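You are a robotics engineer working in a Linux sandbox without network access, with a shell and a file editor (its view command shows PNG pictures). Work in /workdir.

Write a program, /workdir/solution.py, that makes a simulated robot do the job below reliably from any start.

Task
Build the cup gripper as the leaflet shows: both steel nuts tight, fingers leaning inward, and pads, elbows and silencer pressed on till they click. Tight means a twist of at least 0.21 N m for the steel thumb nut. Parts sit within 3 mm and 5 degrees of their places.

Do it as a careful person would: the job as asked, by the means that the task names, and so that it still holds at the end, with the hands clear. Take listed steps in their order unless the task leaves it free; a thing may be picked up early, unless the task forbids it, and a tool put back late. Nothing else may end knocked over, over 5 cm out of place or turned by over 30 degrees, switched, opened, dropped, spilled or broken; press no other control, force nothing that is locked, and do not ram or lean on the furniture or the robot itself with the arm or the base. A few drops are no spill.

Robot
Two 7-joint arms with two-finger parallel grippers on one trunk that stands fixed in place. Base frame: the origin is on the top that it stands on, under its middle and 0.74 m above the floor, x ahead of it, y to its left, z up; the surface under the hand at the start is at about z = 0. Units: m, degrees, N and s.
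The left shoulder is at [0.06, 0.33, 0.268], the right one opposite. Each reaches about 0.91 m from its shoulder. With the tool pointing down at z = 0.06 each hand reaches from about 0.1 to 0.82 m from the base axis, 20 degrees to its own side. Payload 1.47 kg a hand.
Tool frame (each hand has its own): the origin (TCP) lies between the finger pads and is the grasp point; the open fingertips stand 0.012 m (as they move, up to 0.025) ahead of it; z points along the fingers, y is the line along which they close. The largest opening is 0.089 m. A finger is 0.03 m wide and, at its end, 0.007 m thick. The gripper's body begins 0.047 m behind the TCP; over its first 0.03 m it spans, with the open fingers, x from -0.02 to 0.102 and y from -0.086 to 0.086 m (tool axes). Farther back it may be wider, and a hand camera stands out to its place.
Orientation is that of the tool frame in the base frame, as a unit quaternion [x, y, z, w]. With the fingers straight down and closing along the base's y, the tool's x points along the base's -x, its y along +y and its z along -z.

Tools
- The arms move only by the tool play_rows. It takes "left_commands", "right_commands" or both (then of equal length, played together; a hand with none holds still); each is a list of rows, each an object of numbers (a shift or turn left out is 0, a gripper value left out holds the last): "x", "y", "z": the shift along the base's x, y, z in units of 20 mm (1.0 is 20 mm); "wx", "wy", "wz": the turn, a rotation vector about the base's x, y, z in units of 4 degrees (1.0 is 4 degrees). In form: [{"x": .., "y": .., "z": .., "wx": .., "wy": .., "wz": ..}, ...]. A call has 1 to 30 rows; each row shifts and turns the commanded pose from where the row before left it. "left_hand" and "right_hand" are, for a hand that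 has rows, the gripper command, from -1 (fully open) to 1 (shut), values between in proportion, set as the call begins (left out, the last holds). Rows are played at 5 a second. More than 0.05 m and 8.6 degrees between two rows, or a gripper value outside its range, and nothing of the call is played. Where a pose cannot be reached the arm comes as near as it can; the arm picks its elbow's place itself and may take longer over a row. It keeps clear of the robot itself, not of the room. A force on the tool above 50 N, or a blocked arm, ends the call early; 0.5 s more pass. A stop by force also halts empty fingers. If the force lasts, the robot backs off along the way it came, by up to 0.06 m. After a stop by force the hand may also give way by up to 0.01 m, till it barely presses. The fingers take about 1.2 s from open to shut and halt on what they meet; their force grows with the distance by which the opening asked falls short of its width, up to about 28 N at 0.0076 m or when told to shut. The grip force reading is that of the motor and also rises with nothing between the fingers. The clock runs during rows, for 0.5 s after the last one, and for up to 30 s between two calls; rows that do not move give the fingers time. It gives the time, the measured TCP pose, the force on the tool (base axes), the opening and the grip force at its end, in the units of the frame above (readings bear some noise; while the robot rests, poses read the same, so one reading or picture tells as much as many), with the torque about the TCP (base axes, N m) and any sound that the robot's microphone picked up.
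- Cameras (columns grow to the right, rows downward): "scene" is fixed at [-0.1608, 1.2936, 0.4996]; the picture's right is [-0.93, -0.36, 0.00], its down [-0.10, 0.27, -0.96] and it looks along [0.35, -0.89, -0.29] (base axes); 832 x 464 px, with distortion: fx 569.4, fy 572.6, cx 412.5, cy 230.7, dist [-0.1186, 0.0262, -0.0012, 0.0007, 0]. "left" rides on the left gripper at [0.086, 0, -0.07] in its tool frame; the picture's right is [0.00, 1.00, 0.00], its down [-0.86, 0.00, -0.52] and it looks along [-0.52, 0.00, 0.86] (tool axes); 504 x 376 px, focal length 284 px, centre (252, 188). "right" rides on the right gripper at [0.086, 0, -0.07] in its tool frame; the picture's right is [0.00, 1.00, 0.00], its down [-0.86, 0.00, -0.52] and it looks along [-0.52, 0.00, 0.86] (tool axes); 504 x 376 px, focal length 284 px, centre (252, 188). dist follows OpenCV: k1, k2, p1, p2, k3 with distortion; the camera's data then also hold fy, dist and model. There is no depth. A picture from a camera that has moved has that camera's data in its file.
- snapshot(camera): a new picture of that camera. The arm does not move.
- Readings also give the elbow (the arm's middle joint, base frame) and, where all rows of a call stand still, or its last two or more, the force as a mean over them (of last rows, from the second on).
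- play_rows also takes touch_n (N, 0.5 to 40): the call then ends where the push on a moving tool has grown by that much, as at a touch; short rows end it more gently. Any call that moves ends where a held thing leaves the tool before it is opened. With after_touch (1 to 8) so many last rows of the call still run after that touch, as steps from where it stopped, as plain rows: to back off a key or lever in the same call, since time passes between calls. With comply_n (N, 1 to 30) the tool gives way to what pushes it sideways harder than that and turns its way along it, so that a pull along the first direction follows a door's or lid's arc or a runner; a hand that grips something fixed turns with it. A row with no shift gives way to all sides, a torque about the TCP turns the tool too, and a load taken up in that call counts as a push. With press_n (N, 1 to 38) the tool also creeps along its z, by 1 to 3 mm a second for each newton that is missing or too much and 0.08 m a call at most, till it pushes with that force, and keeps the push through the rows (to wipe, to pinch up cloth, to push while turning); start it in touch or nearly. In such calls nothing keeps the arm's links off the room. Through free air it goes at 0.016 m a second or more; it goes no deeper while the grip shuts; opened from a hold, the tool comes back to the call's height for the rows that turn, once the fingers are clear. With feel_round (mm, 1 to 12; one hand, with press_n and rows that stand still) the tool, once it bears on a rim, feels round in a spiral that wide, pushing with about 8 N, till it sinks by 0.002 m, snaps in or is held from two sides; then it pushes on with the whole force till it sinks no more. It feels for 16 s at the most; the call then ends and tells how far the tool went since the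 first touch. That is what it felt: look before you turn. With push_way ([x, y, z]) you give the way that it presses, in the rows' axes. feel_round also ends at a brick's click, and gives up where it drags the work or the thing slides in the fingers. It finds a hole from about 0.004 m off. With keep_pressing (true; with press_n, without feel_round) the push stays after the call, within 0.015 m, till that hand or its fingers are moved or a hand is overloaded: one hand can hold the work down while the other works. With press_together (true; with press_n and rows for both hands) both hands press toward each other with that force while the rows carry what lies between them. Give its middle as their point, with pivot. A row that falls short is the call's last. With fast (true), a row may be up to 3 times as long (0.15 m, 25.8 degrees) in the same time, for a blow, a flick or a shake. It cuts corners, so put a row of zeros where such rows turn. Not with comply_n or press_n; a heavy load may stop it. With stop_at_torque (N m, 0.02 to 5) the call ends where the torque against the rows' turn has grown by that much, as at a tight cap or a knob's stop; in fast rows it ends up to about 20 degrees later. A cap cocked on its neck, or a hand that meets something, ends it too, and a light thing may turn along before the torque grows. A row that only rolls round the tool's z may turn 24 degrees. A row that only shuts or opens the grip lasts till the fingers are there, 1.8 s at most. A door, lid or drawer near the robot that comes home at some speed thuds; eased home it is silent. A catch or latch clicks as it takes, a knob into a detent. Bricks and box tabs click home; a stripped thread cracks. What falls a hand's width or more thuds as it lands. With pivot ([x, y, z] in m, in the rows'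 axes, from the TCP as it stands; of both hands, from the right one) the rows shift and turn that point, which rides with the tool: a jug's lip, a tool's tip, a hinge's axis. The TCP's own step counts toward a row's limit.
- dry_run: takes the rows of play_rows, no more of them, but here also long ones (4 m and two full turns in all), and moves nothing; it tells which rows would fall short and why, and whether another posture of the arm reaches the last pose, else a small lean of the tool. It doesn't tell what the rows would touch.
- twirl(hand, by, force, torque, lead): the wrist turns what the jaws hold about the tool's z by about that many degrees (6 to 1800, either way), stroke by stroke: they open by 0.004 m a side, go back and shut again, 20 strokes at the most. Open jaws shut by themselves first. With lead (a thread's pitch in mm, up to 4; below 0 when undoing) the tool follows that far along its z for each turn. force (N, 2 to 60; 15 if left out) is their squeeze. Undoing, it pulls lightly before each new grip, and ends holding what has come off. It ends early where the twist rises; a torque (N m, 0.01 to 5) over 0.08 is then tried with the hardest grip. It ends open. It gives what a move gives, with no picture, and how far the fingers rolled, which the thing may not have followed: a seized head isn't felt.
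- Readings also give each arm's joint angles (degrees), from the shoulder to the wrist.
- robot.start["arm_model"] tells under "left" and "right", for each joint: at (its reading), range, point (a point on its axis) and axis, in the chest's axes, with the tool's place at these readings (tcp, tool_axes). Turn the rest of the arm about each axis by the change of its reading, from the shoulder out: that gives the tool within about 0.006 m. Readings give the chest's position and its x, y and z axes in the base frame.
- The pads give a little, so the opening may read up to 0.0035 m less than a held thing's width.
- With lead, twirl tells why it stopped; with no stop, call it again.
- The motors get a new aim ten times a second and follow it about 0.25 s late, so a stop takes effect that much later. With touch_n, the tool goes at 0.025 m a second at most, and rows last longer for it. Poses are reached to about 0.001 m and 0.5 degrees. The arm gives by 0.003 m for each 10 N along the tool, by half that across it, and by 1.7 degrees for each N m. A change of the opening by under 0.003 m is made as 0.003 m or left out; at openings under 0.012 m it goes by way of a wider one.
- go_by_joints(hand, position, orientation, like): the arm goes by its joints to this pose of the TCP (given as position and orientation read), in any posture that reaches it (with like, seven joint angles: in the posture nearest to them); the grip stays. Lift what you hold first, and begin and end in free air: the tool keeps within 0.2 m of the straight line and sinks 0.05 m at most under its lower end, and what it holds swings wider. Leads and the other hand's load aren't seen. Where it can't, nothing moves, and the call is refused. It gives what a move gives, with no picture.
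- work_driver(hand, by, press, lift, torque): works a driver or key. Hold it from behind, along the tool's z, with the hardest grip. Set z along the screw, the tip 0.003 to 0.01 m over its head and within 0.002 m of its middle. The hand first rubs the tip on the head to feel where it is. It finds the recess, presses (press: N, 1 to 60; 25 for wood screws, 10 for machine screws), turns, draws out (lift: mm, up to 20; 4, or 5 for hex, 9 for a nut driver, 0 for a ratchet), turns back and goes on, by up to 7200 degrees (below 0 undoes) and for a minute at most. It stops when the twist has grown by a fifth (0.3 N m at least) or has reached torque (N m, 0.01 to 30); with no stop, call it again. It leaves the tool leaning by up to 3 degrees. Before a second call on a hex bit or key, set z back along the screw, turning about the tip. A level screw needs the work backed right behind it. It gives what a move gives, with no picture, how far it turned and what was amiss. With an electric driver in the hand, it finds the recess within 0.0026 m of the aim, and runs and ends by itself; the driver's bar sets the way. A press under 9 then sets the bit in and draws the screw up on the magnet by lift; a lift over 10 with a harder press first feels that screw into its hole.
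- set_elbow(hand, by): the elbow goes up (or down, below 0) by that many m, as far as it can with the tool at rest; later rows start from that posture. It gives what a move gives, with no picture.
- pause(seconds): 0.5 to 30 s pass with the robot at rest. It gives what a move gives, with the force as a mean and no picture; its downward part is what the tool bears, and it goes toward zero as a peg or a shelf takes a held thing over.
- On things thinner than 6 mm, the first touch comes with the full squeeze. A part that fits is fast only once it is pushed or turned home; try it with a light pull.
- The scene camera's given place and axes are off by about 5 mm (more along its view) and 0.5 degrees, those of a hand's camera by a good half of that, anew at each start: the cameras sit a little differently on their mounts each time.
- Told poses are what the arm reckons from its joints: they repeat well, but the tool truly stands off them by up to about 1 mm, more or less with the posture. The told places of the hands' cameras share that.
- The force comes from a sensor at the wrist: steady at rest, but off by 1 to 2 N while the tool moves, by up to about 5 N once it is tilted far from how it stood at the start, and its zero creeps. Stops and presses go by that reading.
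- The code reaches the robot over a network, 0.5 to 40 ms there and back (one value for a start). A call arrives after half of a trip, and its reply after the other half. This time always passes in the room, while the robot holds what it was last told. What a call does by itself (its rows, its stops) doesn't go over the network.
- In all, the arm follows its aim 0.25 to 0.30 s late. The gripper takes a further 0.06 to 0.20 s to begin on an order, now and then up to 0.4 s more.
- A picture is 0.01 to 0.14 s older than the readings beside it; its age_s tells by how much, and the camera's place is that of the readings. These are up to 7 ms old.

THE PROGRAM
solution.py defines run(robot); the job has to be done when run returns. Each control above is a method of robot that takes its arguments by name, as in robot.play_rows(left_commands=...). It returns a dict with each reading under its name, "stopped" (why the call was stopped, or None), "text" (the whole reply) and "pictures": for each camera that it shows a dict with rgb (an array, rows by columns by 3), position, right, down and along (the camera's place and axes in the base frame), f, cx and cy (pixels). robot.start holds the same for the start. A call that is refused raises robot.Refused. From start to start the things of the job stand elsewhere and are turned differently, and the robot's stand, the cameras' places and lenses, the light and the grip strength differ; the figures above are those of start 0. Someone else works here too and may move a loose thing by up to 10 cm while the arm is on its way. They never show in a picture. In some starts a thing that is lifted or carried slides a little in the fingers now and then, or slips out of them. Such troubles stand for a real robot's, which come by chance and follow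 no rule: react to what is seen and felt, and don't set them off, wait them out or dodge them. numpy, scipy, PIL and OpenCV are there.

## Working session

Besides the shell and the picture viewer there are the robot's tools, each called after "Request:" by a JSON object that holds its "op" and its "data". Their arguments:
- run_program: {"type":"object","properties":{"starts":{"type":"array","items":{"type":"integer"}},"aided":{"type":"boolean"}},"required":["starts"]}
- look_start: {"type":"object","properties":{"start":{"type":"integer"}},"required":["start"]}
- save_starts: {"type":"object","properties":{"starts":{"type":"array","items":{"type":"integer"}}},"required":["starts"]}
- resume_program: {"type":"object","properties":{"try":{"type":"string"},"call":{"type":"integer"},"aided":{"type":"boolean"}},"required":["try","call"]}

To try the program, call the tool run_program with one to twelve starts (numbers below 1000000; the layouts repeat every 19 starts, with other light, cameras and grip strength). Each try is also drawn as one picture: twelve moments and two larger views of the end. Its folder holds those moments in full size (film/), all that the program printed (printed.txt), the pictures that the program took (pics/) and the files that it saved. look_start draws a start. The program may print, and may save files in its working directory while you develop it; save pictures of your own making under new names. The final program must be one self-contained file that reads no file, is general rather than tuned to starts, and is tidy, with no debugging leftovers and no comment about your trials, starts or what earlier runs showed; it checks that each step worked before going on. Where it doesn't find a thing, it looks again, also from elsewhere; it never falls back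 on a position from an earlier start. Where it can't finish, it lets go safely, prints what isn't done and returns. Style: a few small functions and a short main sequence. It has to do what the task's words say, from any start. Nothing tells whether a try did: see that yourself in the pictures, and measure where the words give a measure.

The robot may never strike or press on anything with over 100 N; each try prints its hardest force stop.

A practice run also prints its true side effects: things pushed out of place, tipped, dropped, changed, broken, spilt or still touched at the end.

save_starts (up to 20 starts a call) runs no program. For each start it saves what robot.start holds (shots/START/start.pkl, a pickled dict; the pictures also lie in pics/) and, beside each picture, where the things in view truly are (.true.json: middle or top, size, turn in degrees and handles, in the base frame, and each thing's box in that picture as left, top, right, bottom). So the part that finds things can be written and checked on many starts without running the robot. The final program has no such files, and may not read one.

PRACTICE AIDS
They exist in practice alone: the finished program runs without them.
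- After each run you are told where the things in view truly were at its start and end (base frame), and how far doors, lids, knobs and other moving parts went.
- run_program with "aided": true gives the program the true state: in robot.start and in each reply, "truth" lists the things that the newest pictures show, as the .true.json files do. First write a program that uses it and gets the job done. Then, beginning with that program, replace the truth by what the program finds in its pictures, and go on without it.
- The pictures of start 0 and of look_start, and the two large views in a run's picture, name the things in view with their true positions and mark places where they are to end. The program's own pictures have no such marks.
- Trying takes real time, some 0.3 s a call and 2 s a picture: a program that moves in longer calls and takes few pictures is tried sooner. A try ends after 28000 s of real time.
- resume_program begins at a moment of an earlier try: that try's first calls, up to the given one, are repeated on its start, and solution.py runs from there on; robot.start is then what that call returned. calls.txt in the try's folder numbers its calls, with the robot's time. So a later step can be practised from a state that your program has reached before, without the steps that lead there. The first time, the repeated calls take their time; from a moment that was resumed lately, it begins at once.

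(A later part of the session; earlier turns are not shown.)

```bash
cd /workdir && cat src/d_motion.py && cat src/b_parts.py
```

```text
# ---------------------------------------------------------------- moving

ROW_KEYS = ('x', 'y', 'z', 'wx', 'wy', 'wz')
FULL_GAP = 89
HOME_JOINTS = [-5, -29, -34, 121, -16, 85, 16]
TIGHT = 60                 # what a pose costs that leaves the hand next to no room
HAND_MARKS = np.array([(0, 0, -0.06), (0.05, 0, -0.08), (0, 0, -0.2), (0, 0, -0.3)])


def rows_along(poses, step, turn):
    """Rows of at most step m and turn degrees that lead through the poses."""
    rows = []
    for a, b in itertools.pairwise(poses):
        shift, rotation = b[:3, 3] - a[:3, 3], turn_between(a, b)
        count = int(max(np.linalg.norm(shift) / step, np.linalg.norm(rotation) / turn)) + 1
        rows += [dict(zip(ROW_KEYS, (np.r_[shift / 0.02, rotation / 4] / count).tolist()))] * count
    return rows


class Arm:
    """One arm. Its ways are laid out in polar coordinates round its base: radius, azimuth, height,
    the wrist's twist (0 with the camera outward) and the tool's lean about the radius and across it."""

    def __init__(self, robot, side):
        self.robot, self.side, self.reply = robot, side, robot.start
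        self.inward = -1 if side == 'left' else 1
        self.base = np.array([0.06, -0.33 * self.inward, 0])
        self.home = self.unpolar((0.36, -50 * self.inward, 0.34, 0, 0, 0))
        picture = robot.start['pictures'][side]
        axes = Rotation.from_matrix(np.c_[picture['right'], picture['down'], picture['along']])
        self.mount = inv(self.pose) @ frame(picture['position'], axes.as_rotvec(degrees=True))
        self.load = self.held = self.origin = None     # the thing in the fingers, its pose among them, where it lay
        self.fast = False                              # whether the part that it last put on is fast
        self.goal, self.shunned = self.home, []        # its last goal, and those that have brought it trouble

    @property
    def pose(self):
        turn = Rotation.from_quat(self.reply[self.side + '_orientation'])
        return frame(self.reply[self.side + '_position'], turn.as_rotvec(degrees=True))

    @property
    def opening(self):
        return self.reply[self.side + '_opening']

    @property
    def force(self):
        return np.array(self.reply[self.side + '_wrist_force'])

    @property
    def askew(self):
        """Whether the elbow has drifted sideways, as it does bit by bit in straight moves."""
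        _, pitch, roll, *_ = self.reply[self.side + '_joint angles']
        return pitch < -40 or abs(roll) > 42

    def wrist(self, pose):
        """Points on the wrist in the tool frame; that of a leaning hand hangs below the tool's axis, toward the base."""
        leans = pose[2, 2] > -0.97
        return WRIST + 0.076 * leans * unit(apply(inv(pose), self.base) * (1, 1, 0))

    def polar(self, pose):
        offset, pointing = pose[:3, 3] - self.base, pose[:3, 2]
        lean = unit(np.cross(-Z, pointing)) * np.degrees(np.arccos(np.clip(-pointing[2], -1, 1)))
        twist = wrap(heading(-(frame(turn=-lean) @ pose)[:3, 0]) - heading(offset) + 180)
        return np.array([np.hypot(*offset[:2]), heading(offset), offset[2], twist, *apply(spin(-heading(offset)), lean)[:2]])

    def unpolar(self, polar):
        radius, azimuth, z, twist, *lean = polar
        return frame(self.base, azimuth * Z) @ frame((radius, 0, z), (*lean, 0)) @ spin(twist - 180) @ DOWN

    def sweep(self, stations):
        """Poses some 2 cm apart along a way through the stations."""
        poses = stations[:1]
        for a, b in itertools.pairwise(map(self.polar, stations)):
            count = int(abs((b - a) / (0.02, 3, 0.04, 8, 8, 8)).max()) + 1
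            poses += [self.unpolar(a + (b - a) * k / count) for k in range(1, count + 1)]
        return poses

    def strain(self, pose):
        """How near the pose is to the ends of the arm's range, or to the robot itself; infinite beyond them."""
        radius, _, _, twist, _, inward_lean = self.polar(pose)
        reach = np.linalg.norm((apply(pose, -0.28 * Z) - self.base)[:2])     # of the wrist
        shares = np.array([(reach - 0.44) / 0.262, twist / 172])
        if abs(shares).max() >= 1:
            return np.inf
        columns = np.array([self.base, self.base * (1, -1, 1), (0, 0, 0)])   # its own base, the other's and the mast
        own, other, mast = np.linalg.norm((apply(pose, HAND_MARKS)[:, None] - columns)[..., :2], axis=2).min(0)
        cramped = max(90 * (0.18 - min(own, mast)), 250 * (0.21 - other), 400 * (0.212 - reach))
        straight = -inward_lean - 100 * max(radius - 0.2, 0.1)     # a hand in line with the forearm swings the elbow out
        return 2 * (shares ** 6).sum() + max(0, cramped, straight)

    def reaches(self, poses):
        """Whether the arm can follow the poses."""
        marks = [poses[round(i)] for i in np.linspace(0, len(poses) - 1, min(len(poses), 30))]
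        try:
            reply = self.robot.dry_run(**{self.side + '_commands': rows_along([self.pose, *marks], 1, 180)})
        except self.robot.Refused:
            return False
        return 'fall short' not in reply['text']

    def play(self, poses, step=0.04, still=1, **options):
        """Moves through the poses; returns why it stopped early, or None."""
        rows = rows_along([self.pose, *poses], step, 8) + [{}] * still
        for first in range(0, len(rows), 30):
            self.reply = self.robot.play_rows(**{self.side + '_commands': rows[first:first + 30]}, **options)
            if sound := re.search('heard:.*(snap|click|pop)', self.reply['text']):
                self.fast = sound[1] != 'pop'
            if 'out of reach' in self.reply['text']:
                return f'the {self.side} arm fell short of its aim'
            if self.reply['stopped']:
                return self.reply['stopped']

    def go(self, *poses):
        """Moves through the poses in free air."""
        if stopped := self.play(poses):
            raise Trouble(stopped)

    def go_home_by_joints(self):
        """Goes home into a fresh posture, with the elbow up."""
        if self.pose[2, 3] < 0.3:
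            self.play([shifted(self.pose, (0.3 - self.pose[2, 3]) * Z)])
        turn = Rotation.from_matrix(self.home[:3, :3]).as_quat()
        with suppress(self.robot.Refused):
            self.reply = self.robot.go_by_joints(hand=self.side, position=self.home[:3, 3].tolist(),
                                                 orientation=turn.tolist(), like=HOME_JOINTS)

    def sink(self, point, goal, heights, touch=4, up=Z):
        """Lowers a point of the tool frame to these heights over the goal, each time taking out what it has
        strayed; True if it ends on a touch. It does not turn, as the wrist has play."""
        for height in heights:
            shift = goal + height * up - apply(self.pose, point)
            if stopped := self.play([shifted(self.pose, shift)], step=0.004, touch_n=touch):
                if 'force' not in stopped:
                    raise Trouble(stopped)
                return True
        return False

    def set_gap(self, gap):
        """Brings the fingers gap mm apart; 0 grips."""
        self.play([], still=1 if gap == 0 else 2, **{self.side + '_hand': float(np.clip(1 - 2 * gap / 88.8, -1, 1))})
        for _ in range(4):
            before = self.opening
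            self.play([])
            if abs(self.opening - before) < 0.4 * MM:
                break

    def look(self):
        return View(self, self.robot.snapshot(camera=self.side)['pictures'][self.side])


class Ground:
    """The heights that a hand has to stay above, widened by four margins, and the wall that it has to stay before."""

    def __init__(self, things, clutter, fringe, wall):
        sure = np.maximum(heights(things), clutter)
        self.tops, self.wall = np.maximum(sure, fringe), wall
        self.layers = [cv2.dilate(tops, disc(cells)) for tops, cells in ((self.tops, 7), (self.tops, 4), (sure, 2), (sure, 1))]

    def dip(self, tool, cloud, layer=0):
        """How deep points of the tool frame lie in the ground; those far from the fingertips count lower."""
        points = apply(tool, cloud)
        return (self.layers[layer][cell_of(points)] - points[:, 2] + 0.05 * np.maximum(-cloud[:, 2], 0)).max()

    def overreach(self, tool, cloud):
        return max(0, apply(tool, cloud)[:, 0].max() - self.wall)

    def crowding(self, arm, tool, gap):
        """0 where the hand has ample room, more where it has little, infinite where it would touch."""
        cloud = np.r_[hand_shape(gap).cloud, arm.wrist(tool)]
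        if self.overreach(tool, cloud):
            return np.inf
        return next((cost for layer, cost in enumerate((0, 1, 3, TIGHT)) if self.dip(tool, cloud, layer) < -0.3 * MM), np.inf)

    def route(self, arm, start, goal, cloud):
        """Poses from start to goal that pass between the robot and the wall, and 2.5 cm over all that is on the way."""
        porches = [shifted(pose, max(0, 0.26 - pose[0, 3]) * X) for pose in (start, goal)]
        near = np.linalg.norm(start[:3, 3] - goal[:3, 3]) < 0.06 and np.linalg.norm(turn_between(start, goal)) < 30
        poses = arm.sweep([start, goal] if near else [start, *porches, goal])
        clouds = [np.r_[cloud, arm.wrist(pose)] for pose in poses]
        poses = [shifted(pose, -self.overreach(pose, points) * X) for pose, points in zip(poses, clouds)]
        levels = maximum_filter1d([pose[2, 3] + self.dip(pose, points) + 0.025 for pose, points in zip(poses, clouds)], 5)
        levels = np.maximum(levels, [pose[2, 3] for pose in poses])
        levels = np.minimum(np.maximum.accumulate(levels), np.maximum.accumulate(levels[::-1])[::-1])
        return [shifted(pose, (level - pose[2, 3]) * Z) for pose, level in zip(poses, levels)] + [goal]


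# ---------------------------------------------------------------- the parts and the robot's hand

def both(half):
    return -half, half


def housing_shape():
    shape = Shape(4).box(both(28), both(113), (0, 35)).box((-66, -28), both(68), (0, 15))
    shape.rectangle(both(15.1), both(73.4), 35)
    for y in (-100, 100):
        shape.turned([(4.2, 46), (4.2, 62), (3.2, 63)], [2], (0, y, 0))
    for y, radius in ((-48, 2.8), (0, 4.2), (48, 2.8)):
        shape.turned([(radius, 15), (radius, 25), (radius - 1, 26.5)], [0, 2], (-50, y, 0))
    return shape


def cover_shape():
    shape = Shape(4).circle((0, 0, 11), 6).circle((0, 0, 0.9), 6)
    for z in 0.9, 11:
        shape.rectangle(both(28), both(113), z)
    for side in -1, 1:
        for z in 0.9, 11:
            shape.rectangle(both(11.4), (side * 25.2, side * 62.9), z).circle((0, side * 100, z), 4)
        for x in both(28):
            shape.line((x, side * 113, 0.9), (x, side * 113, 11))
        for xs, ys in ((11.4, 28), both(113)), (both(28), (62.9, 113)), (both(28), (-1, 25.2)):
            shape.solid([(side * x, side * y, z) for x in xs for y in ys for z in (0.9, 11)])
    return shape


def jaw_shape():
    shape = Shape().prism([(-27.5, 0), (25.8, 0), (35.5, 11), (-27.5, 11)], both(15))
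    shape.box(both(14.7), both(10.6), (11, 29))
    for x in (-9, 9):
        shape.turned([(2.8, 29), (2.8, 39.5), (1.8, 40.5)], [0, 2], (x, 0, 0))
    return shape


def finger_shape():
    outline = [(-15, 0), (15, 0), (15, 12), (18.1, 50), (18.1, 57.5), (2.3, 57.5), (2.3, 50), (-15, 12)]
    shape = Shape()
    for y in both(10.9):
        shape.line(*[(x, y, z) for x, z in outline + outline[:1]])
    for x, z in (outline[i] for i in (0, 1, 4, 5, 7)):
        shape.line((x, -10.9, z), (x, 10.9, z))
    for slab in ((0, 1, 2, 7), (2, 3, 6, 7), (3, 4, 5, 6)):
        shape.solid([(outline[i][0], y, outline[i][1]) for i in slab for y in both(10.9)])
    return shape.turned([(3.8, 57.5), (3.8, 74.7), (2.8, 75.7)], [0, 2], (10.2, 0, 0))


def piston_shape():
    shape = Shape().turned([(14.8, 0), (14.8, 14.4), (12.4, 14.4), (5.6, 30.5), (5.6, 46.3), (4.6, 47.3)], [0, 1, 5])
    return shape.circle((0, 0, 5.7), 14.9).circle((0, 0, 8.3), 14.9)


def nut_shape():
    shape = Shape().turned([(10, 0), (10, 8), (14.7, 8), (14.7, 20.5)], [0, 2, 3])
    return shape.circle((0, 0, 20.5), 4.2).circle((0, 0, 0), 4.2)


def silencer_shape():
    return Shape().turned([(10, 0), (10, 29.5), (7, 36)], [0, 2]).circle((0, 0, 0), 4.8)


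def pad_shape():
    return Shape().turned([(10.2, 0), (10.2, 24)], [0, 1]).circle((0, 0, 0), 4.8).circle((0, 0, 0), 3.7)


def elbow_shape():
    shape = Shape(1.5).turned([(7.7, 0), (7.7, 23.5), (6.6, 26.5), (4, 28.3)], [0, 2]).circle((0, 0, 0), 3.1)
    seam = [(np.sqrt(7.7 ** 2 - y ** 2), y, 19.9 + z) for _, y, z in 5 * spokes_round(X, 20)]
    return shape.line(*seam, seam[0]).turned([(5, 6), (5, 15.7)], [1], (0, 0, 19.9), X)


def leaflet_shape():
    face = [(-96.3, -210, 4.7), (52.3, -210, 262), (52.3, 210, 262), (-96.3, 210, 4.7)]
    side = [(-96.3, 0), (-96.3, 4.7), (52.3, 262), (97, 0)]
    return Shape(12).line(*face, face[0]).solid([(x, y, z) for x, z in side for y in both(210)])


def stand_shape():
    """The robot's own feet: the camera mast on its bracket, and the two arms up to their shoulders."""
    shape = Shape(50).turned([(48, 0), (48, 90)]).box((-110, 73), both(29), (85, 110)).box((-150, 18), both(18), (110, 700))
    for y in both(330):
        shape.turned([(64, 0), (64, 12), (50, 12), (50, 170), (65, 180), (65, 330)], foot=(60, y, 0))
        shape.box((-60, 60), (y - 25, y + 25), (0, 70))
    return shape


@dataclass
class Grip:
    across: np.ndarray     # the line along which the fingers close
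    point: tuple           # where they meet, in mm
    depth: float           # how far the fingertips reach past that point, in mm
    width: float           # in mm


@dataclass(eq=False)
class Kind:
    name: str
    shape: Shape
    count: int
    colour: tuple          # brightness, redness and greenness beside the bench's
    sweep: int             # the range of turns about its z that has to be searched; 0 if it is round
    downs: tuple = (-Z,)   # its directions that point down as it is laid out
    tumbles: tuple = ()    # those that may point down after a fall
    grips: tuple = ()      # the best first
    pinches: tuple = ()    # where else it can be held, the best first: lines of closing, point and width in mm

    def likeness(self, colours):
        """From 0 to 1, how well the colours agree with its own."""
        tolerance = np.array([0.6, 0.15 + 0.3 * abs(self.colour[1]), 0.15])
        return np.exp(-(((colours - np.array(self.colour)) / tolerance) ** 2).sum(-1))

    def rest(self, down):
        """The pose at rest on the bench, with its middle over the origin."""
        turn = Rotation.align_vectors([-Z], [unit(np.array(down, float))])[0]
        pose = frame(turn=turn.as_rotvec(degrees=True))
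        x, y, _ = apply(pose, self.shape.middle)
        return shifted(pose, (-x, -y, -apply(pose, self.shape.corners)[:, 2].min()))

    def alike(self, pose):
        """The poses that cannot be told from this one, turned about the vertical."""
        return [pose @ spin(yaw) for yaw in range(0, 360, self.sweep or 15)] if abs(pose[2, 2]) > 0.95 else [pose]


ROUND = spokes_round(Z, 24)[:12]
STEEL = (-0.1, -0.08, -0.02)
STAND = Kind('stand', stand_shape(), 1, STEEL, 360)
HOUSING = Kind('housing', housing_shape(), 1, (-1.05, -0.18, -0.05), 360)
BENCH_EDGE = Kind('edge', Shape(20).line((0, -900, 0), (0, 900, 0)).solid(np.r_[np.eye(3), -np.eye(3)]), 1, STEEL, 0)
LEAFLET = Kind('leaflet', leaflet_shape(), 2, (0.2, -0.09, -0.03), 30)
COVER = Kind('cover', cover_shape(), 1, (-0.55, -0.36, 0.36), 180, grips=[Grip(X, (0, 0, 6), 3.5, 56)],
             pinches=[([X], (0, y, 6), 56) for y in (0, -45, 45)] + [([X], (x, y, 6), 17) for x in both(19.7) for y in both(44)]
             + [([Z], (x, y, 6), 12) for y in (0, -78, 78) for x in both(19)])
PISTON = Kind('piston', piston_shape(), 1, (-0.8, 1.35, 0.41), 0, tumbles=((1, 0, 0.28), X),
              grips=[Grip(Y, (0, 0, 41), 8, 12)],
              pinches=[(ROUND, (0, 0, 40), 12), (ROUND, (0, 0, 6), 30), ([Z], (0, 0, 24), 48)])
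JAW = Kind('jaw', jaw_shape(), 2, STEEL, 360, tumbles=((0, 1, 0.24), (0, -1, 0.24), (-1, 0, 0.54), (1, 0, 0.83)),
           grips=[Grip(Y, (0, 0, 22), 7, 22), Grip(X, (0, 0, 35), 20, 30), Grip(Y, (0, 0, 16), 12, 30)],
           pinches=[([Y], (0, 0, 22), 22), ([X], (0, 0, 22), 30), ([Y], (-15, 0, 6), 30), ([Y], (15, 0, 6), 30),
                    ([Z], (0, 0, 20), 41), ([Z], (-22, 0, 6), 11), ([Z], (21, 0, 6), 11), ([X], (4, 0, 9), 63)])
NUT = Kind('nut', nut_shape(), 2, STEEL, 0, tumbles=(Z, X, (1, 0, -0.59)),
           grips=[Grip(Y, (0, 0, 23), 13, 30), Grip(Y, (2, 0, 13), 6, 30)],
           pinches=[(ROUND, (0, 0, 14), 30), ([Z], (0, 0, 10), 21)])
SILENCER = Kind('silencer', silencer_shape(), 1, (0.25, -0.06, -0.01), 0, downs=(X,), tumbles=(-Z, Z),
                grips=[Grip(Y, (0, 0, 22), 8, 20), Grip(Y, (8, 0, 14), 10, 20)],
                pinches=[(ROUND, (0, 0, 23), 20), (ROUND, (0, 0, 8), 20), ([Z], (0, 0, 18), 36)])
ELBOW = Kind('elbow', elbow_shape(), 2, (-0.33, -1.1, -0.03), 360, downs=((0.19, 1, 0), (0.19, -1, 0)),
             tumbles=(-Z, Z, -X), grips=[Grip(Y, (0, 0, 22), 14, 16), Grip(X, (4, 0, 19.5), 11.5, 25),
                                         Grip(Z, (0, 0, 14), 8, 28), Grip(Y, (10, 0, 17), 9, 16)],
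             pinches=[(ROUND, (0, 0, 8), 16), ([Y], (0, 0, 19), 16), ([X], (4, 0, 20), 25), ([Z], (0, 0, 14), 28)])
FINGER = Kind('finger', finger_shape(), 2, STEEL, 360, tumbles=(Y, -Y, (1, 0, -0.06), (-1, 0, 0.34)),
              grips=[Grip(Y, (6, 0, 46), 8, 22), Grip(X, (9.7, 0, 54), 4, 17), Grip(X, (0, 0, 4), 8, 30)],
              pinches=[([Y], (9, 0, 48), 22), ([Y], (4, 0, 26), 22), ([Y], (0, 0, 5), 22), ([X], (10, 0, 54), 17),
                       ([X], (0, 0, 6), 30)])
PAD = Kind('pad', pad_shape(), 2, (-0.5, 1.42, 0.1), 0, tumbles=(X, Z),
           grips=[Grip(Y, (0, 0, 24), 16, 22), Grip(Y, (7, 0, 12), 10, 22)],
           pinches=[(ROUND, (0, 0, 17), 22), (ROUND, (0, 0, 8), 22), ([Z], (0, 0, 12), 25)])


def fingertip(opening):
    """How far the fingertips stand ahead of the TCP; the fingers swing on links."""
    return np.sqrt(0.055 ** 2 - (opening / 2 - 0.009) ** 2) - 0.030


def finger_outline(gap):
    """The lines where the open fingers stand out against the bench, in the tool frame."""
    tip, shape = fingertip(gap * MM) / MM, Shape(0.7)
    for side in (-1, 1):
        for line in (((15, 7.7, -13), (15, 7.7, -2.5)), ((15, 2.7, -1.4), (15, 6.8, -1.4)), ((9, 13.1, -12), (9, 13.1, -30)),
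                     ((-12, 0, -1.8), (12, 0, -1.8)), ((-14, 0, -4), (-14, 0, -30))):
            shape.line(*[(x, side * (gap / 2 + y), tip + z) for x, y, z in line])
    return shape.solid(np.r_[np.eye(3), -np.eye(3)])


@cache
def hand_shape(gap):
    """The hand with its fingers gap mm apart, its camera and the wrist, in the tool frame."""
    tip, shape = fingertip(gap * MM) / MM, Shape(50)
    for side in (-1, 1):
        for half, outline in ((15, [(0, 0), (7.5, 0), (7.5, -38), (0, -38)]),
                              (9, [(2, -9), (13, -9), (13, -40), (2, -40)]),
                              (13, [(3, -38), (15, -38), (46, -62 - gap / 6), (40 - gap / 2, -110), (8 - gap / 2, -80)])):
            shape.solid([(x, side * (gap / 2 + y), tip + z) for x in both(half) for y, z in outline])
    shape.prism([(-20, -44), (33, -44), (38, -90), (38, -150), (-38, -150), (-38, -90)], both(52))
    shape.box((-57, -30), both(18), (-115, -80))
    shape.prism([(70, -80), (102, -60), (114, -80), (82, -102)], both(24))
    shape.prism([(30, -150), (30, -125), (82, -85), (95, -95)], both(15))
    return shape.turned([(42, -200), (42, -150)])


WRIST = Shape().turned([(35, -305), (62, -275), (62, -220), (35, -190)]).cloud[::5]
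```

```bash
cd /workdir && for s in 133 135 139 128; do echo == $s; grep -n -A45 "FASTEN silencer" runs/041_start$s/log.txt | cut -c1-220 | head -60; done
```

```text
== 133
156:[1536.3 c595] FASTEN silencer True
157-[1536.3 c595]   release [ 0.9 -0.   1.2] [ 43 -25  -8 174  -7  31  41] elbow
158-[1540.5 c599]   v122 housing 0.72 [0.1 0.3 0.1] [-0.  -0.2 -0. ] z -0.2
159-[1540.5 c599]   sits True 180.0 False []
160-[1547.3 c604]     play_rows {'touch_n': 5} pos [256.  185.2  72. ] F [0.3, -0.2, 0.6] open 0.0348 | stopped in row 4 (left hand): the force on the tool changed by as much as was asked; the commanded pose now lies on 
161-[1640.1 c653]   v140 housing 0.59 [-0.4 -0.6  0. ] [-0.   0.1 -0. ] z -0.1
162-[1640.1 c653] survey wall 0.739 hous(287,185 0.59) leaf(592,116 0.77) pad(450,-155 0.60) pad(70,-156 0.63) elbo(193,233 0.46) elbo(482,406 0.51) fing(149,241 0.50) fing(396,-35 0.48)
163-[1678.1 c656]   v141 housing 0.70 [ 0.6  0.5 -0.1] [ 0.1 -0.2  0.1] z -0.3
164-[1678.1 c656]   sits True 180.0 False []
165-[1686.0 c661]     play_rows {'touch_n': 5} pos [256.6 185.6  72.1] F [0.3, -0.2, -0.1] open 0.034 | stopped in row 3 (left hand): the force on the tool changed by as much as was asked; the commanded pose now lies on 
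166-[1777.8 c710]   v159 housing 0.55 [-0.5 -1.1  0.4] [-0.1  0.2 -0.2] z 0.1
167-[1777.8 c710] survey wall 0.739 hous(287,185 0.55) leaf(592,116 0.77) pad(450,-154 0.64) pad(70,-156 0.65) elbo(193,233 0.51) elbo(482,407 0.55) fing(149,240 0.49) fing(395,-35 0.49)
168-[1815.8 c713]   v160 housing 0.65 [ 0.8  1.1 -0.4] [ 0.1 -0.1  0.2] z -0.2
169-[1815.8 c713]   sits True 180.0 False []
170-[1823.3 c718]     play_rows {'touch_n': 5} pos [256.8 185.2  72.4] F [-0.1, 1.0, 2.1] open 0.034 | stopped in row 3 (left hand): the force on the tool changed by as much as was asked; the commanded pose now lies on t
171-[1917.0 c767]   v178 housing 0.62 [-1.  -0.9  0. ] [-0.   0.1 -0.2] z -0.2
172-[1917.0 c767] survey wall 0.739 hous(287,185 0.62) leaf(592,116 0.77) pad(450,-155 0.64) pad(69,-156 0.72) elbo(193,233 0.51) elbo(481,406 0.51) fing(149,241 0.52) fing(395,-35 0.54)
173-[1955.0 c770]   v179 housing 0.74 [ 0.7  1.  -0.1] [ 0.1 -0.2  0.1] z -0.3
174-[1955.0 c770]   sits True 180.0 False []
175-[1962.6 c775]     play_rows {'touch_n': 5} pos [256.4 185.3  72. ] F [0.4, 0.0, -0.2] open 0.0343 | stopped in row 3 (left hand): the force on the tool changed by as much as was asked; the commanded pose now lies on 
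176-[2055.0 c824]   v197 housing 0.60 [-0.5 -0.9  0.2] [-0.1  0.1 -0.1] z -0.1
177-[2055.0 c824] survey wall 0.739 hous(287,185 0.60) leaf(592,116 0.77) pad(450,-155 0.71) pad(69,-156 0.69) elbo(193,232 0.50) elbo(482,406 0.52) fing(149,240 0.50) fing(395,-35 0.54)
178-[2093.0 c827]   v198 housing 0.72 [ 0.3  0.7 -0. ] [ 0.  -0.2  0. ] z -0.1
179-[2093.0 c827]   sits True 180.0 False []
180-[2100.8 c832]     play_rows {'touch_n': 5} pos [257.2 184.8  72.3] F [-0.8, 0.2, 1.6] open 0.034 | stopped in row 3 (left hand): the force on the tool changed by as much as was asked; the commanded pose now lies on t
181-[2192.7 c881]   v216 housing 0.55 [-0.2 -1.   0.6] [-0.   0.2 -0. ] z 0.5
182-[2192.7 c881] survey wall 0.739 hous(287,185 0.55) leaf(592,116 0.77) pad(450,-154 0.64) pad(70,-156 0.72) elbo(193,233 0.44) elbo(482,407 0.52) fing(149,241 0.51) fing(395,-35 0.49)
183-[2230.7 c884]   v217 housing 0.73 [ 0.4  0.9 -0.6] [ 0.1 -0.4  0.1] z -0.1
184-[2230.7 c884]   sits True 179.9 False []
185-[2238.5 c889]     play_rows {'touch_n': 5} pos [257.4 185.3  72. ] F [-0.7, 0.6, 1.8] open 0.0343 | stopped in row 4 (left hand): the force on the tool changed by as much as was asked; the commanded pose now lies on 
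186-[2331.2 c938]   v235 housing 0.59 [-0.8 -0.9 -0.1] [-0.   0.4 -0.1] z -0.3
187-[2331.2 c938] survey wall 0.739 hous(287,185 0.59) leaf(592,116 0.77) pad(450,-155 0.69) pad(69,-156 0.63) elbo(193,232 0.48) elbo(481,406 0.52) fing(149,240 0.50) fing(396,-35 0.53)
188-[2369.2 c941]   v236 housing 0.78 [ 0.5  0.9 -0. ] [ 0.  -0.3  0. ] z -0.3
189-[2369.2 c941]   sits True 179.9 False []
190-[2377.0 c946]     play_rows {'touch_n': 5} pos [256.7 184.8  72.4] F [-0.4, 0.2, 0.1] open 0.034 | stopped in row 4 (left hand): the force on the tool changed by as much as was asked; the commanded pose now lies on t
191-[2469.1 c995]   v254 housing 0.60 [-0.3 -0.4 -0.2] [-0.   0.2 -0. ] z -0.5
192-[2469.1 c995] survey wall 0.739 hous(287,185 0.60) leaf(592,116 0.77) pad(450,-154 0.67) pad(69,-156 0.64) elbo(193,233 0.50) elbo(482,406 0.54) fing(149,241 0.48) fing(395,-35 0.56)
193-[2507.1 c998]   v255 housing 0.75 [0.5 0.6 0.2] [ 0.  -0.2  0.2] z -0.3
194-[2507.1 c998]   sits True 179.9 False []
195-[2514.7 c1003]     play_rows {'touch_n': 5} pos [257.5 185.5  71.9] F [-0.9, 0.9, 1.3] open 0.0343 | stopped in row 4 (left hand): the force on the tool changed by as much as was asked; the commanded pose now lies on
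196-[2606.7 c1052]   v273 housing 0.56 [-0.6 -0.8  0.1] [-0.1  0.3 -0.2] z -0.2
197-[2606.7 c1052] survey wall 0.739 hous(287,185 0.56) leaf(592,116 0.77) pad(450,-154 0.66) pad(69,-155 0.67) elbo(193,233 0.46) elbo(482,407 0.53) fing(149,241 0.50) fing(395,-35 0.47)
198-[2644.7 c1055]   v274 housing 0.77 [0.7 0.8 0. ] [ 0.1 -0.2  0.2] z -0.2
199-[2644.7 c1055]   sits True 179.9 False []
200-[2652.2 c1060]     play_rows {'touch_n': 5} pos [257.6 184.9  72. ] F [0.0, 0.6, 0.4] open 0.034 | stopped in row 3 (left hand): the force on the tool changed by as much as was asked; the commanded pose now lies on t
201-[2744.9 c1109]   v292 housing 0.62 [-0.6 -0.8  0.1] [-0.   0.2 -0.2] z -0.1
== 135
148:[ 909.9 c348] FASTEN silencer True
149-[ 909.9 c348]   release [ 0.2 -0.4  1.2] [71 52  4 69 -4 60 75] elbow
150-[ 913.3 c352]   v52 housing 0.63 [ 0.2  0.4 -0.1] [-0.  -0.1  0. ] z 0.7
151-[ 913.3 c352]   sits True 179.9 False []
152-[ 920.8 c357]     play_rows {'touch_n': 5} pos [ 256.4 -314.7   72.2] F [0.4, 0.4, 0.0] open 0.0348 | stopped in row 3 (left hand): the force on the tool changed by as much as was asked; the commanded pose now lies o
153-[1017.5 c406]   v70 housing 0.59 [ 0.6 -1.4 -0.5] [ 0.1  0.5 -0.2] z 0.2
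154-[1017.5 c406] survey wall 0.702 hous(288,-316 0.59) leaf(591,-453 0.85) leaf(606,390 0.83) pad(376,-627 0.65) pad(137,-672 0.64) elbo(456,-86 0.56) elbo(117,-195 0.47) fing(440,-571 0.49) fing(243,-574 0.56)
155-[1058.2 c409]   v71 housing 0.63 [-0.4  1.   0.4] [-0.1 -0.2  0.2] z 0.5
156-[1058.2 c409]   sits True 179.9 False []
157-[1066.7 c414]     play_rows {'touch_n': 5} pos [ 257.4 -315.3   72.4] F [0.7, 0.3, 0.0] open 0.0344 | stopped in row 4 (left hand): the force on the tool changed by as much as was asked; the commanded pose now lies o
158-[1164.0 c463]   v89 housing 0.66 [ 0.7 -0.7 -0.3] [ 0.   0.1 -0.1] z 0.2
159-[1164.0 c463] survey wall 0.702 hous(289,-316 0.66) leaf(591,-453 0.85) leaf(606,390 0.83) pad(376,-627 0.67) pad(137,-672 0.67) elbo(456,-86 0.53) elbo(117,-195 0.43) fing(441,-571 0.47) fing(243,-574 0.54)
160-[1204.8 c466]   v90 housing 0.79 [-0.8  0.7  0.2] [0.  0.1 0.2] z 0.5
161-[1204.8 c466]   sits True 179.9 False []
162-[1213.3 c471]     play_rows {'touch_n': 5} pos [ 257.  -315.    72.8] F [1.0, 0.1, -0.1] open 0.0337 | stopped in row 4 (left hand): the force on the tool changed by as much as was asked; the commanded pose now lies 
163-[1308.5 c520]   v108 housing 0.63 [ 0.1 -0.8 -0.3] [ 0.  -0.1 -0.1] z 0.2
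164-[1308.5 c520] survey wall 0.702 hous(288,-316 0.63) leaf(591,-453 0.85) leaf(606,390 0.83) pad(376,-627 0.65) pad(137,-672 0.71) elbo(456,-86 0.51) elbo(117,-195 0.44) fing(440,-571 0.51) fing(243,-574 0.58)
165-[1349.1 c523]   v109 housing 0.65 [-0.3  0.7  0.5] [-0.1 -0.3  0.1] z 0.7
166-[1349.1 c523]   sits True 179.8 False []
167-[1357.7 c528]     play_rows {'touch_n': 5} pos [ 256.9 -315.5   72.5] F [1.3, -0.2, 0.1] open 0.034 | stopped in row 5 (left hand): the force on the tool changed by as much as was asked; the commanded pose now lies o
168-[1454.2 c577]   v127 housing 0.56 [ 0.8 -1.2 -0.2] [ 0.1  0.4 -0.2] z 0.5
169-[1454.2 c577] survey wall 0.702 hous(288,-316 0.56) leaf(591,-453 0.85) leaf(606,390 0.83) pad(375,-627 0.64) pad(137,-672 0.63) elbo(456,-87 0.56) elbo(117,-195 0.46) fing(440,-571 0.50) fing(243,-574 0.56)
170-[1494.9 c580]   v128 housing 0.66 [-0.6  1.2 -0. ] [-0.1 -0.1  0.3] z 0.5
171-[1494.9 c580]   sits True 179.8 False []
172-[1503.5 c585]     play_rows {'touch_n': 5} pos [ 257.4 -316.1   72.7] F [1.0, -0.8, -0.2] open 0.034 | stopped in row 4 (left hand): the force on the tool changed by as much as was asked; the commanded pose now lies 
173-[1598.9 c634]   v146 housing 0.66 [ 0.4 -0.7 -0.4] [-0.  -0.  -0.2] z 0.1
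174-[1598.9 c634] survey wall 0.702 hous(288,-316 0.66) leaf(591,-453 0.85) leaf(606,390 0.83) pad(376,-627 0.66) pad(137,-672 0.68) elbo(456,-86 0.53) elbo(117,-195 0.44) fing(440,-571 0.51) fing(243,-574 0.47)
175-[1639.7 c637]   v147 housing 0.64 [-0.5  0.9  0.3] [0.  0.2 0. ] z 0.4
176-[1639.7 c637]   sits True 179.8 False []
177-[1648.2 c642]     play_rows {'touch_n': 5} pos [ 256.8 -315.6   72.6] F [1.3, -0.5, -0.1] open 0.0344 | stopped in row 4 (left hand): the force on the tool changed by as much as was asked; the commanded pose now lies
178-[1743.4 c691]   v165 housing 0.63 [ 0.4 -0.9 -0.1] [ 0.  -0.1 -0.1] z 0.3
179-[1743.4 c691] survey wall 0.702 hous(288,-316 0.63) leaf(591,-453 0.85) leaf(606,390 0.83) pad(376,-627 0.65) pad(137,-672 0.67) elbo(456,-86 0.51) elbo(117,-195 0.46) fing(440,-571 0.56) fing(243,-574 0.59)
180-[1784.2 c694]   v166 housing 0.55 [-0.5  0.9  0.2] [-0.1  0.1  0.1] z 0.6
181-[1784.2 c694]   sits True 179.8 False []
182-[1792.7 c699]     play_rows {'touch_n': 5} pos [ 257.7 -315.5   72.5] F [1.2, -0.7, -0.9] open 0.0337 | stopped in row 4 (left hand): the force on the tool changed by as much as was asked; the commanded pose now lies
183-[1889.0 c748]   v184 housing 0.60 [ 0.6 -1.  -0.3] [ 0.1 -0.  -0. ] z 0.3
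184-[1889.0 c748] survey wall 0.702 hous(288,-316 0.60) leaf(591,-453 0.85) leaf(606,390 0.83) pad(375,-627 0.64) pad(137,-672 0.64) elbo(456,-86 0.55) elbo(117,-195 0.47) fing(440,-571 0.50) fing(242,-574 0.56)
185-[1929.6 c751]   v185 housing 0.65 [-0.6  0.9  0.1] [-0.   0.1  0. ] z 0.3
186-[1929.6 c751]   sits True 179.8 False []
187-[1938.1 c756]     play_rows {'touch_n': 5} pos [ 257.  -315.7   72.7] F [0.8, -0.1, -0.6] open 0.0337 | stopped in row 4 (left hand): the force on the tool changed by as much as was asked; the commanded pose now lies
188-[2033.5 c805]   v203 housing 0.67 [ 0.6 -1.  -0.4] [ 0.  -0.2 -0.1] z -0.0
189-[2033.5 c805] survey wall 0.702 hous(288,-316 0.67) leaf(591,-453 0.85) leaf(606,390 0.83) pad(375,-628 0.64) pad(137,-672 0.66) elbo(456,-86 0.52) elbo(117,-195 0.45) fing(440,-572 0.49) fing(242,-574 0.55)
190-[2074.3 c808]   v204 housing 0.55 [-0.2  0.9  0.8] [-0.  -0.2  0.2] z 0.7
191-[2074.3 c808]   sits True 179.8 False []
192-[2082.7 c813]     play_rows {'touch_n': 5} pos [ 258.  -314.4   72.7] F [0.7, -0.3, -0.3] open 0.034 | stopped in row 4 (left hand): the force on the tool changed by as much as was asked; the commanded pose now lies 
193-[2180.0 c862]   v222 housing 0.66 [ 0.2 -0.9 -0.7] [ 0.1  0.2 -0.2] z -0.0
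== 139
133:[ 995.2 c371] FASTEN silencer True
134-[ 995.2 c371]   release [ 0.5 -0.3  1. ] [ 53 -15   7 166   3  29  57] elbow
135-[ 998.5 c375]   v65 housing 0.52 [-0.2  0.2 -0.7] [-0.   0.5  0.1] z -0.5
136-[ 998.5 c375]   sits True 180.0 False []
137-[1006.2 c380]     play_rows {'touch_n': 5} pos [206.7  84.9  72.7] F [0.0, -0.3, 0.2] open 0.0324 | stopped in row 3 (left hand): the force on the tool changed by as much as was asked; the commanded pose now lies on 
138-[1099.2 c429]   v83 housing 0.63 [1.1 0.6 0.8] [-0.1 -0.4 -0. ] z 0.3
139-[1099.2 c429] survey wall 0.692 hous(238,85 0.63) leaf(570,124 0.89) pad(426,-64 0.69) pad(370,-221 0.66) elbo(229,230 0.56) elbo(296,269 0.58) fing(81,-106 0.63) fing(123,-32 0.62)
140-[1138.7 c432]   v84 housing 0.54 [-0.5 -0.2  0.3] [-0.  -0.2  0.3] z 0.6
141-[1138.7 c432]   sits True 180.0 False []
142-[1147.3 c437]     play_rows {'touch_n': 5} pos [206.4  84.3  72.6] F [-0.2, 0.4, 1.3] open 0.0335 | stopped in row 4 (left hand): the force on the tool changed by as much as was asked; the commanded pose now lies on 
143-[1239.9 c486]   v102 housing 0.54 [ 0.6  0.  -0.1] [ 0.1  0.1 -0.3] z 0.5
144-[1239.9 c486] survey wall 0.692 hous(238,85 0.54) leaf(570,124 0.89) pad(427,-64 0.61) pad(369,-221 0.69) elbo(229,230 0.54) elbo(296,269 0.60) fing(81,-105 0.58) fing(123,-32 0.58)
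145-[1279.7 c489]   v103 housing 0.70 [-0.7 -0.4  0.1] [-0.   0.1  0.1] z 0.6
146-[1279.7 c489]   sits True 180.0 False []
147-[1288.2 c494]     play_rows {'touch_n': 5} pos [206.9  84.2  72.7] F [-0.3, -0.1, 0.9] open 0.0335 | stopped in row 3 (left hand): the force on the tool changed by as much as was asked; the commanded pose now lies on
148-[1381.6 c543]   v121 housing 0.62 [ 0.3  0.4 -0.7] [-0.  -0.  -0.1] z -0.1
149-[1381.6 c543] survey wall 0.692 hous(238,85 0.62) leaf(570,124 0.89) pad(426,-64 0.66) pad(369,-221 0.68) elbo(229,230 0.54) elbo(296,269 0.57) fing(81,-106 0.66) fing(123,-32 0.62)
150-[1421.2 c546]   v122 housing 0.54 [-0.4 -0.6  0.4] [ 0.1 -0.3  0. ] z 0.3
151-[1421.2 c546]   sits True 180.0 False []
152-[1429.7 c551]     play_rows {'touch_n': 5} pos [206.5  84.7  72.9] F [0.0, -0.3, 1.0] open 0.0346 | stopped in row 3 (left hand): the force on the tool changed by as much as was asked; the commanded pose now lies on 
153-[1522.7 c600]   v140 housing 0.60 [0.8 0.6 0.1] [-0.1  0.3 -0. ] z 0.4
154-[1522.7 c600] survey wall 0.692 hous(238,85 0.60) leaf(570,124 0.89) pad(426,-64 0.68) pad(370,-220 0.59) elbo(229,230 0.51) elbo(296,269 0.56) fing(81,-105 0.61) fing(123,-32 0.60)
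155-[1562.2 c603]   v141 housing 0.51 [-0.6 -0.7  0.1] [0.1 0.2 0. ] z 0.5
156-[1562.2 c603]   sits True 180.0 False []
157-[1570.8 c608]     play_rows {'touch_n': 5} pos [206.6  84.6  73.1] F [0.4, 0.1, 0.8] open 0.0338 | stopped in row 3 (left hand): the force on the tool changed by as much as was asked; the commanded pose now lies on t
158-[1663.2 c657]   v159 housing 0.55 [0.4 0.5 0.1] [-0.1 -0.2  0.1] z 0.6
159-[1663.2 c657] survey wall 0.692 hous(238,85 0.55) leaf(570,124 0.89) pad(426,-64 0.62) pad(369,-220 0.65) elbo(229,229 0.56) elbo(296,269 0.61) fing(81,-105 0.59) fing(123,-32 0.56)
160-[1702.9 c660]   v160 housing 0.61 [-0.3 -0.3  0.2] [-0.1 -0.2  0.1] z 0.8
161-[1702.9 c660]   sits True 180.0 False []
162-[1711.5 c665]     play_rows {'touch_n': 5} pos [206.8  84.3  72.5] F [-0.3, 0.5, 1.7] open 0.0338 | stopped in row 3 (left hand): the force on the tool changed by as much as was asked; the commanded pose now lies on 
163-[1805.8 c714]   v178 housing 0.62 [ 0.4  0.5 -0.7] [ 0.   0.2 -0.2] z 0.1
164-[1805.8 c714] survey wall 0.692 hous(238,85 0.62) leaf(570,124 0.89) pad(426,-64 0.65) pad(369,-220 0.68) elbo(229,229 0.54) elbo(297,269 0.57) fing(81,-105 0.59) fing(123,-32 0.59)
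165-[1845.3 c717]   v179 housing 0.58 [-0.6 -0.7  0.4] [ 0.  -0.4  0. ] z 0.5
166-[1845.3 c717]   sits True 180.0 False []
167-[1853.9 c722]     play_rows {'touch_n': 5} pos [206.6  84.5  72.7] F [0.2, 0.0, 0.7] open 0.0338 | stopped in row 3 (left hand): the force on the tool changed by as much as was asked; the commanded pose now lies on t
168-[1946.3 c771]   v197 housing 0.61 [ 0.7  0.3 -0.1] [ 0.   0.4 -0.1] z 0.4
169-[1946.3 c771] survey wall 0.692 hous(238,85 0.61) leaf(570,124 0.89) pad(426,-64 0.65) pad(369,-221 0.66) elbo(229,229 0.55) elbo(297,269 0.54) fing(81,-106 0.62) fing(123,-32 0.62)
170-[1985.9 c774]   v198 housing 0.61 [-0.5 -0.2  0.2] [ 0.  -0.   0.2] z 0.6
171-[1985.9 c774]   sits True 180.0 False []
172-[1994.4 c779]     play_rows {'touch_n': 5} pos [207.3  84.8  72.9] F [0.4, 0.4, 0.4] open 0.0335 | stopped in row 3 (left hand): the force on the tool changed by as much as was asked; the commanded pose now lies on t
173-[2086.8 c828]   v216 housing 0.55 [0.5 0.4 0. ] [ 0.  -0.1 -0.1] z 0.6
174-[2086.8 c828] survey wall 0.692 hous(238,85 0.55) leaf(570,124 0.89) pad(427,-64 0.64) pad(370,-220 0.70) elbo(229,230 0.56) elbo(296,269 0.56) fing(81,-105 0.59) fing(123,-32 0.60)
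175-[2126.5 c831]   v217 housing 0.55 [-0.5 -0.2 -0.1] [-0.  -0.1  0.2] z 0.6
176-[2126.5 c831]   sits True 180.0 False []
177-[2135.1 c836]     play_rows {'touch_n': 5} pos [206.7  83.9  72.9] F [0.0, 0.0, 0.3] open 0.0338 | stopped in row 3 (left hand): the force on the tool changed by as much as was asked; the commanded pose now lies on t
178-[2228.9 c885]   v235 housing 0.62 [ 0.2  0.4 -0.5] [-0.1  0.1 -0.2] z 0.1
== 128
130:[1002.9 c369] FASTEN silencer True
131-[1002.9 c369]   release [-0.2 -0.3  1.1] [ 59  19   7 124  -4  37  69] elbow
132-[1006.2 c373]   v64 housing 0.57 [-0.  -0.5  0.4] [-0.  -0.4 -0. ] z 0.6
133-[1006.2 c373]   sits True -180.0 False []
134-[1015.2 c378]     play_rows {'touch_n': 5} pos [ 255.9 -115.6   72.7] F [-0.4, 1.2, 0.7] open 0.0348 | stopped in row 3 (left hand): the force on the tool changed by as much as was asked; the commanded pose now lies 
135-[1017.8 c380]     play_rows {} pos [ 256.6 -115.2   99.5] F [0.0, 0.9, -0.1] open 0.0348 | left hand out of reach, approached as far as the arm can: row 2 (row 2: the arm would meet the robot's body; short by 0.016 m
136-[1018.5 c381]     play_rows {} pos [ 256.5 -115.3   99.3] F [-0.1, 0.9, -0.1] open 0.0348 | left hand out of reach, approached as far as the arm can: row 1 (row 1: the arm would meet the robot's body; short by 0.033 
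137-[1103.3 c427]   v82 housing 0.46 [0.1 1.5 0.1] [ 0.  -0.1 -0.1] z 0.7
138-[1103.3 c427] survey wall 0.723 hous(288,-114 0.46) leaf(621,-193 0.84) leaf(606,590 0.70) pad(373,-163 0.46) pad(466,-406 0.52) elbo(330,96 0.47) elbo(175,62 0.41) fing(326,-362 0.46) fing(465,-498 0.42)
139-[1143.6 c430]   v83 housing 0.66 [-0.3 -1.3 -0.5] [ 0.1  0.1 -0. ] z 0.2
140-[1143.6 c430]   sits True -180.0 False []
141-[1150.7 c433]     play_rows {} pos [ 255.2 -115.3   92.5] F [0.0, 1.2, -0.3] open 0.0337 | left hand out of reach, approached as far as the arm can: row 19 (row 19: the arm would meet the robot's body; short by 0.0 m
142-[1153.4 c435]     play_rows {} pos [ 267.2 -109.9  116.1] F [0.0, 1.0, -0.1] open 0.0337 | left hand out of reach, approached as far as the arm can: row 3 (row 3: the arm would meet the robot's body; short by 0.017 m
143-[1154.2 c436]     play_rows {} pos [ 267.  -110.4  117.1] F [0.1, 0.9, -0.4] open 0.0337 | left hand out of reach, approached as far as the arm can: row 1 (row 1: the arm would meet the robot's body; short by 0.035 m
144-[1237.9 c482]   v101 housing 0.42 [ 0.2  0.9 -0.1] [-0.1 -0.2  0. ] z 0.1
145-[1237.9 c482] survey wall 0.743 hous(288,-114 0.42) leaf(621,-193 0.84) leaf(606,590 0.70) pad(373,-164 0.44) pad(466,-406 0.53) elbo(331,96 0.47) elbo(174,62 0.44) fing(326,-362 0.49) fing(465,-499 0.45)
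146-[1278.2 c485]   v102 housing 0.58 [ 0.2 -1.2  0.6] [ 0.  -0.4  0.1] z 0.8
147-[1278.2 c485]   sits True -180.0 False []
148-[1288.0 c490]     play_rows {'touch_n': 5} pos [ 256.3 -116.3   72.5] F [-0.1, 1.3, 0.3] open 0.034 | stopped in row 3 (left hand): the force on the tool changed by as much as was asked; the commanded pose now lies o
149-[1290.5 c492]     play_rows {} pos [ 256.  -115.9  102.4] F [0.1, 1.4, -0.2] open 0.034 | left hand out of reach, approached as far as the arm can: row 2 (row 2: the arm would meet the robot's body; short by 0.013 m 
150-[1291.3 c493]     play_rows {} pos [ 256.1 -115.7  102.2] F [0.1, 1.3, -0.3] open 0.034 | left hand out of reach, approached as far as the arm can: row 1 (row 1: the arm would meet the robot's body; short by 0.039 m 
151-[1375.7 c539]   v120 housing 0.49 [-0.2  1.9 -0.4] [0.1 0.4 0. ] z 0.3
152-[1375.7 c539] survey wall 0.743 hous(288,-114 0.49) leaf(621,-193 0.84) leaf(606,590 0.70) pad(373,-163 0.50) pad(465,-406 0.48) elbo(330,96 0.48) elbo(174,63 0.41) fing(326,-362 0.50) fing(465,-499 0.43)
153-[1416.0 c542]   v121 housing 0.59 [-0.  -1.5  0.1] [-0.  -0.1 -0. ] z 0.4
154-[1416.0 c542]   sits True -180.0 False []
155-[1426.0 c547]     play_rows {'touch_n': 5} pos [ 256.6 -115.1   72.8] F [-0.4, 1.5, 0.6] open 0.0337 | stopped in row 3 (left hand): the force on the tool changed by as much as was asked; the commanded pose now lies 
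156-[1428.5 c549]     play_rows {} pos [ 256.4 -115.2  103.3] F [0.2, 1.3, -0.2] open 0.0337 | left hand out of reach, approached as far as the arm can: row 2 (row 2: the arm would meet the robot's body; short by 0.012 m
157-[1429.2 c550]     play_rows {} pos [ 256.4 -115.2  103.1] F [0.1, 1.4, -0.2] open 0.0337 | left hand out of reach, approached as far as the arm can: row 1 (row 1: the arm would meet the robot's body; short by 0.039 m
158-[1513.0 c596]   v139 housing 0.46 [0.3 0.8 0.3] [-0.   0.1 -0.1] z 0.7
159-[1513.0 c596] survey wall 0.743 hous(288,-114 0.46) leaf(621,-193 0.84) leaf(606,590 0.70) pad(373,-163 0.45) pad(466,-406 0.46) elbo(330,96 0.44) elbo(174,62 0.40) fing(326,-362 0.47) fing(465,-498 0.42)
160-[1553.3 c599]   v140 housing 0.65 [-0.2 -0.7 -0.6] [0.  0.4 0. ] z 0.0
161-[1553.3 c599]   sits True -180.0 False []
162-[1563.3 c604]     play_rows {'touch_n': 5} pos [ 256.8 -115.5   72.9] F [-0.1, 1.4, 0.5] open 0.0344 | stopped in row 3 (left hand): the force on the tool changed by as much as was asked; the commanded pose now lies 
163-[1565.9 c606]     play_rows {} pos [ 257.1 -115.2   96.2] F [0.2, 1.3, -0.1] open 0.0344 | left hand out of reach, approached as far as the arm can: row 2 (row 2: the arm would meet the robot's body; short by 0.018 m
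164-[1566.6 c607]     play_rows {} pos [ 257.  -115.4   96.2] F [0.2, 1.2, -0.2] open 0.0344 | left hand out of reach, approached as far as the arm can: row 1 (row 1: the arm would meet the robot's body; short by 0.034 m
165-[1650.0 c653]   v158 housing 0.42 [0.1 0.7 0.1] [-0.  -0.5 -0. ] z 0.1
166-[1650.0 c653] survey wall 0.743 hous(288,-114 0.42) leaf(621,-193 0.84) leaf(606,590 0.70) pad(373,-164 0.47) pad(466,-406 0.45) elbo(331,96 0.48) elbo(174,62 0.43) fing(326,-362 0.49) fing(465,-499 0.41)
167-[1690.0 c656]   v159 housing 0.58 [-0.1 -0.6  0.3] [0.  0.4 0.1] z 0.4
168-[1690.0 c656]   sits True -180.0 False []
169-[1700.0 c661]     play_rows {'touch_n': 5} pos [ 257.5 -115.8   72.9] F [0.1, 1.8, 0.9] open 0.034 | stopped in row 3 (left hand): the force on the tool changed by as much as was asked; the commanded pose now lies on
170-[1702.5 c663]     play_rows {} pos [ 256.8 -115.6  106.4] F [0.1, 1.3, -0.1] open 0.034 | left hand out of reach, approached as far as the arm can: row 2 (row 2: the arm would meet the robot's body; short by 0.009 m 
171-[1703.3 c664]     play_rows {} pos [ 256.8 -115.5  106.2] F [0.3, 1.5, -0.1] open 0.034 | left hand out of reach, approached as far as the arm can: row 1 (row 1: the arm would meet the robot's body; short by 0.039 m 
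172-[1787.8 c710]   v177 housing 0.48 [0.3 1.1 0.1] [ 0.  -0.3 -0. ] z 0.5
173-[1787.8 c710] survey wall 0.743 hous(288,-114 0.48) leaf(621,-193 0.84) leaf(606,590 0.70) pad(373,-163 0.43) pad(466,-406 0.51) elbo(331,96 0.54) elbo(174,63 0.45) fing(326,-362 0.46) fing(465,-499 0.42)
174-[1828.1 c713]   v178 housing 0.61 [-0.2 -1.3 -0.4] [-0.   0.3 -0. ] z 0.1
175-[1828.1 c713]   sits True -180.0 False []
```

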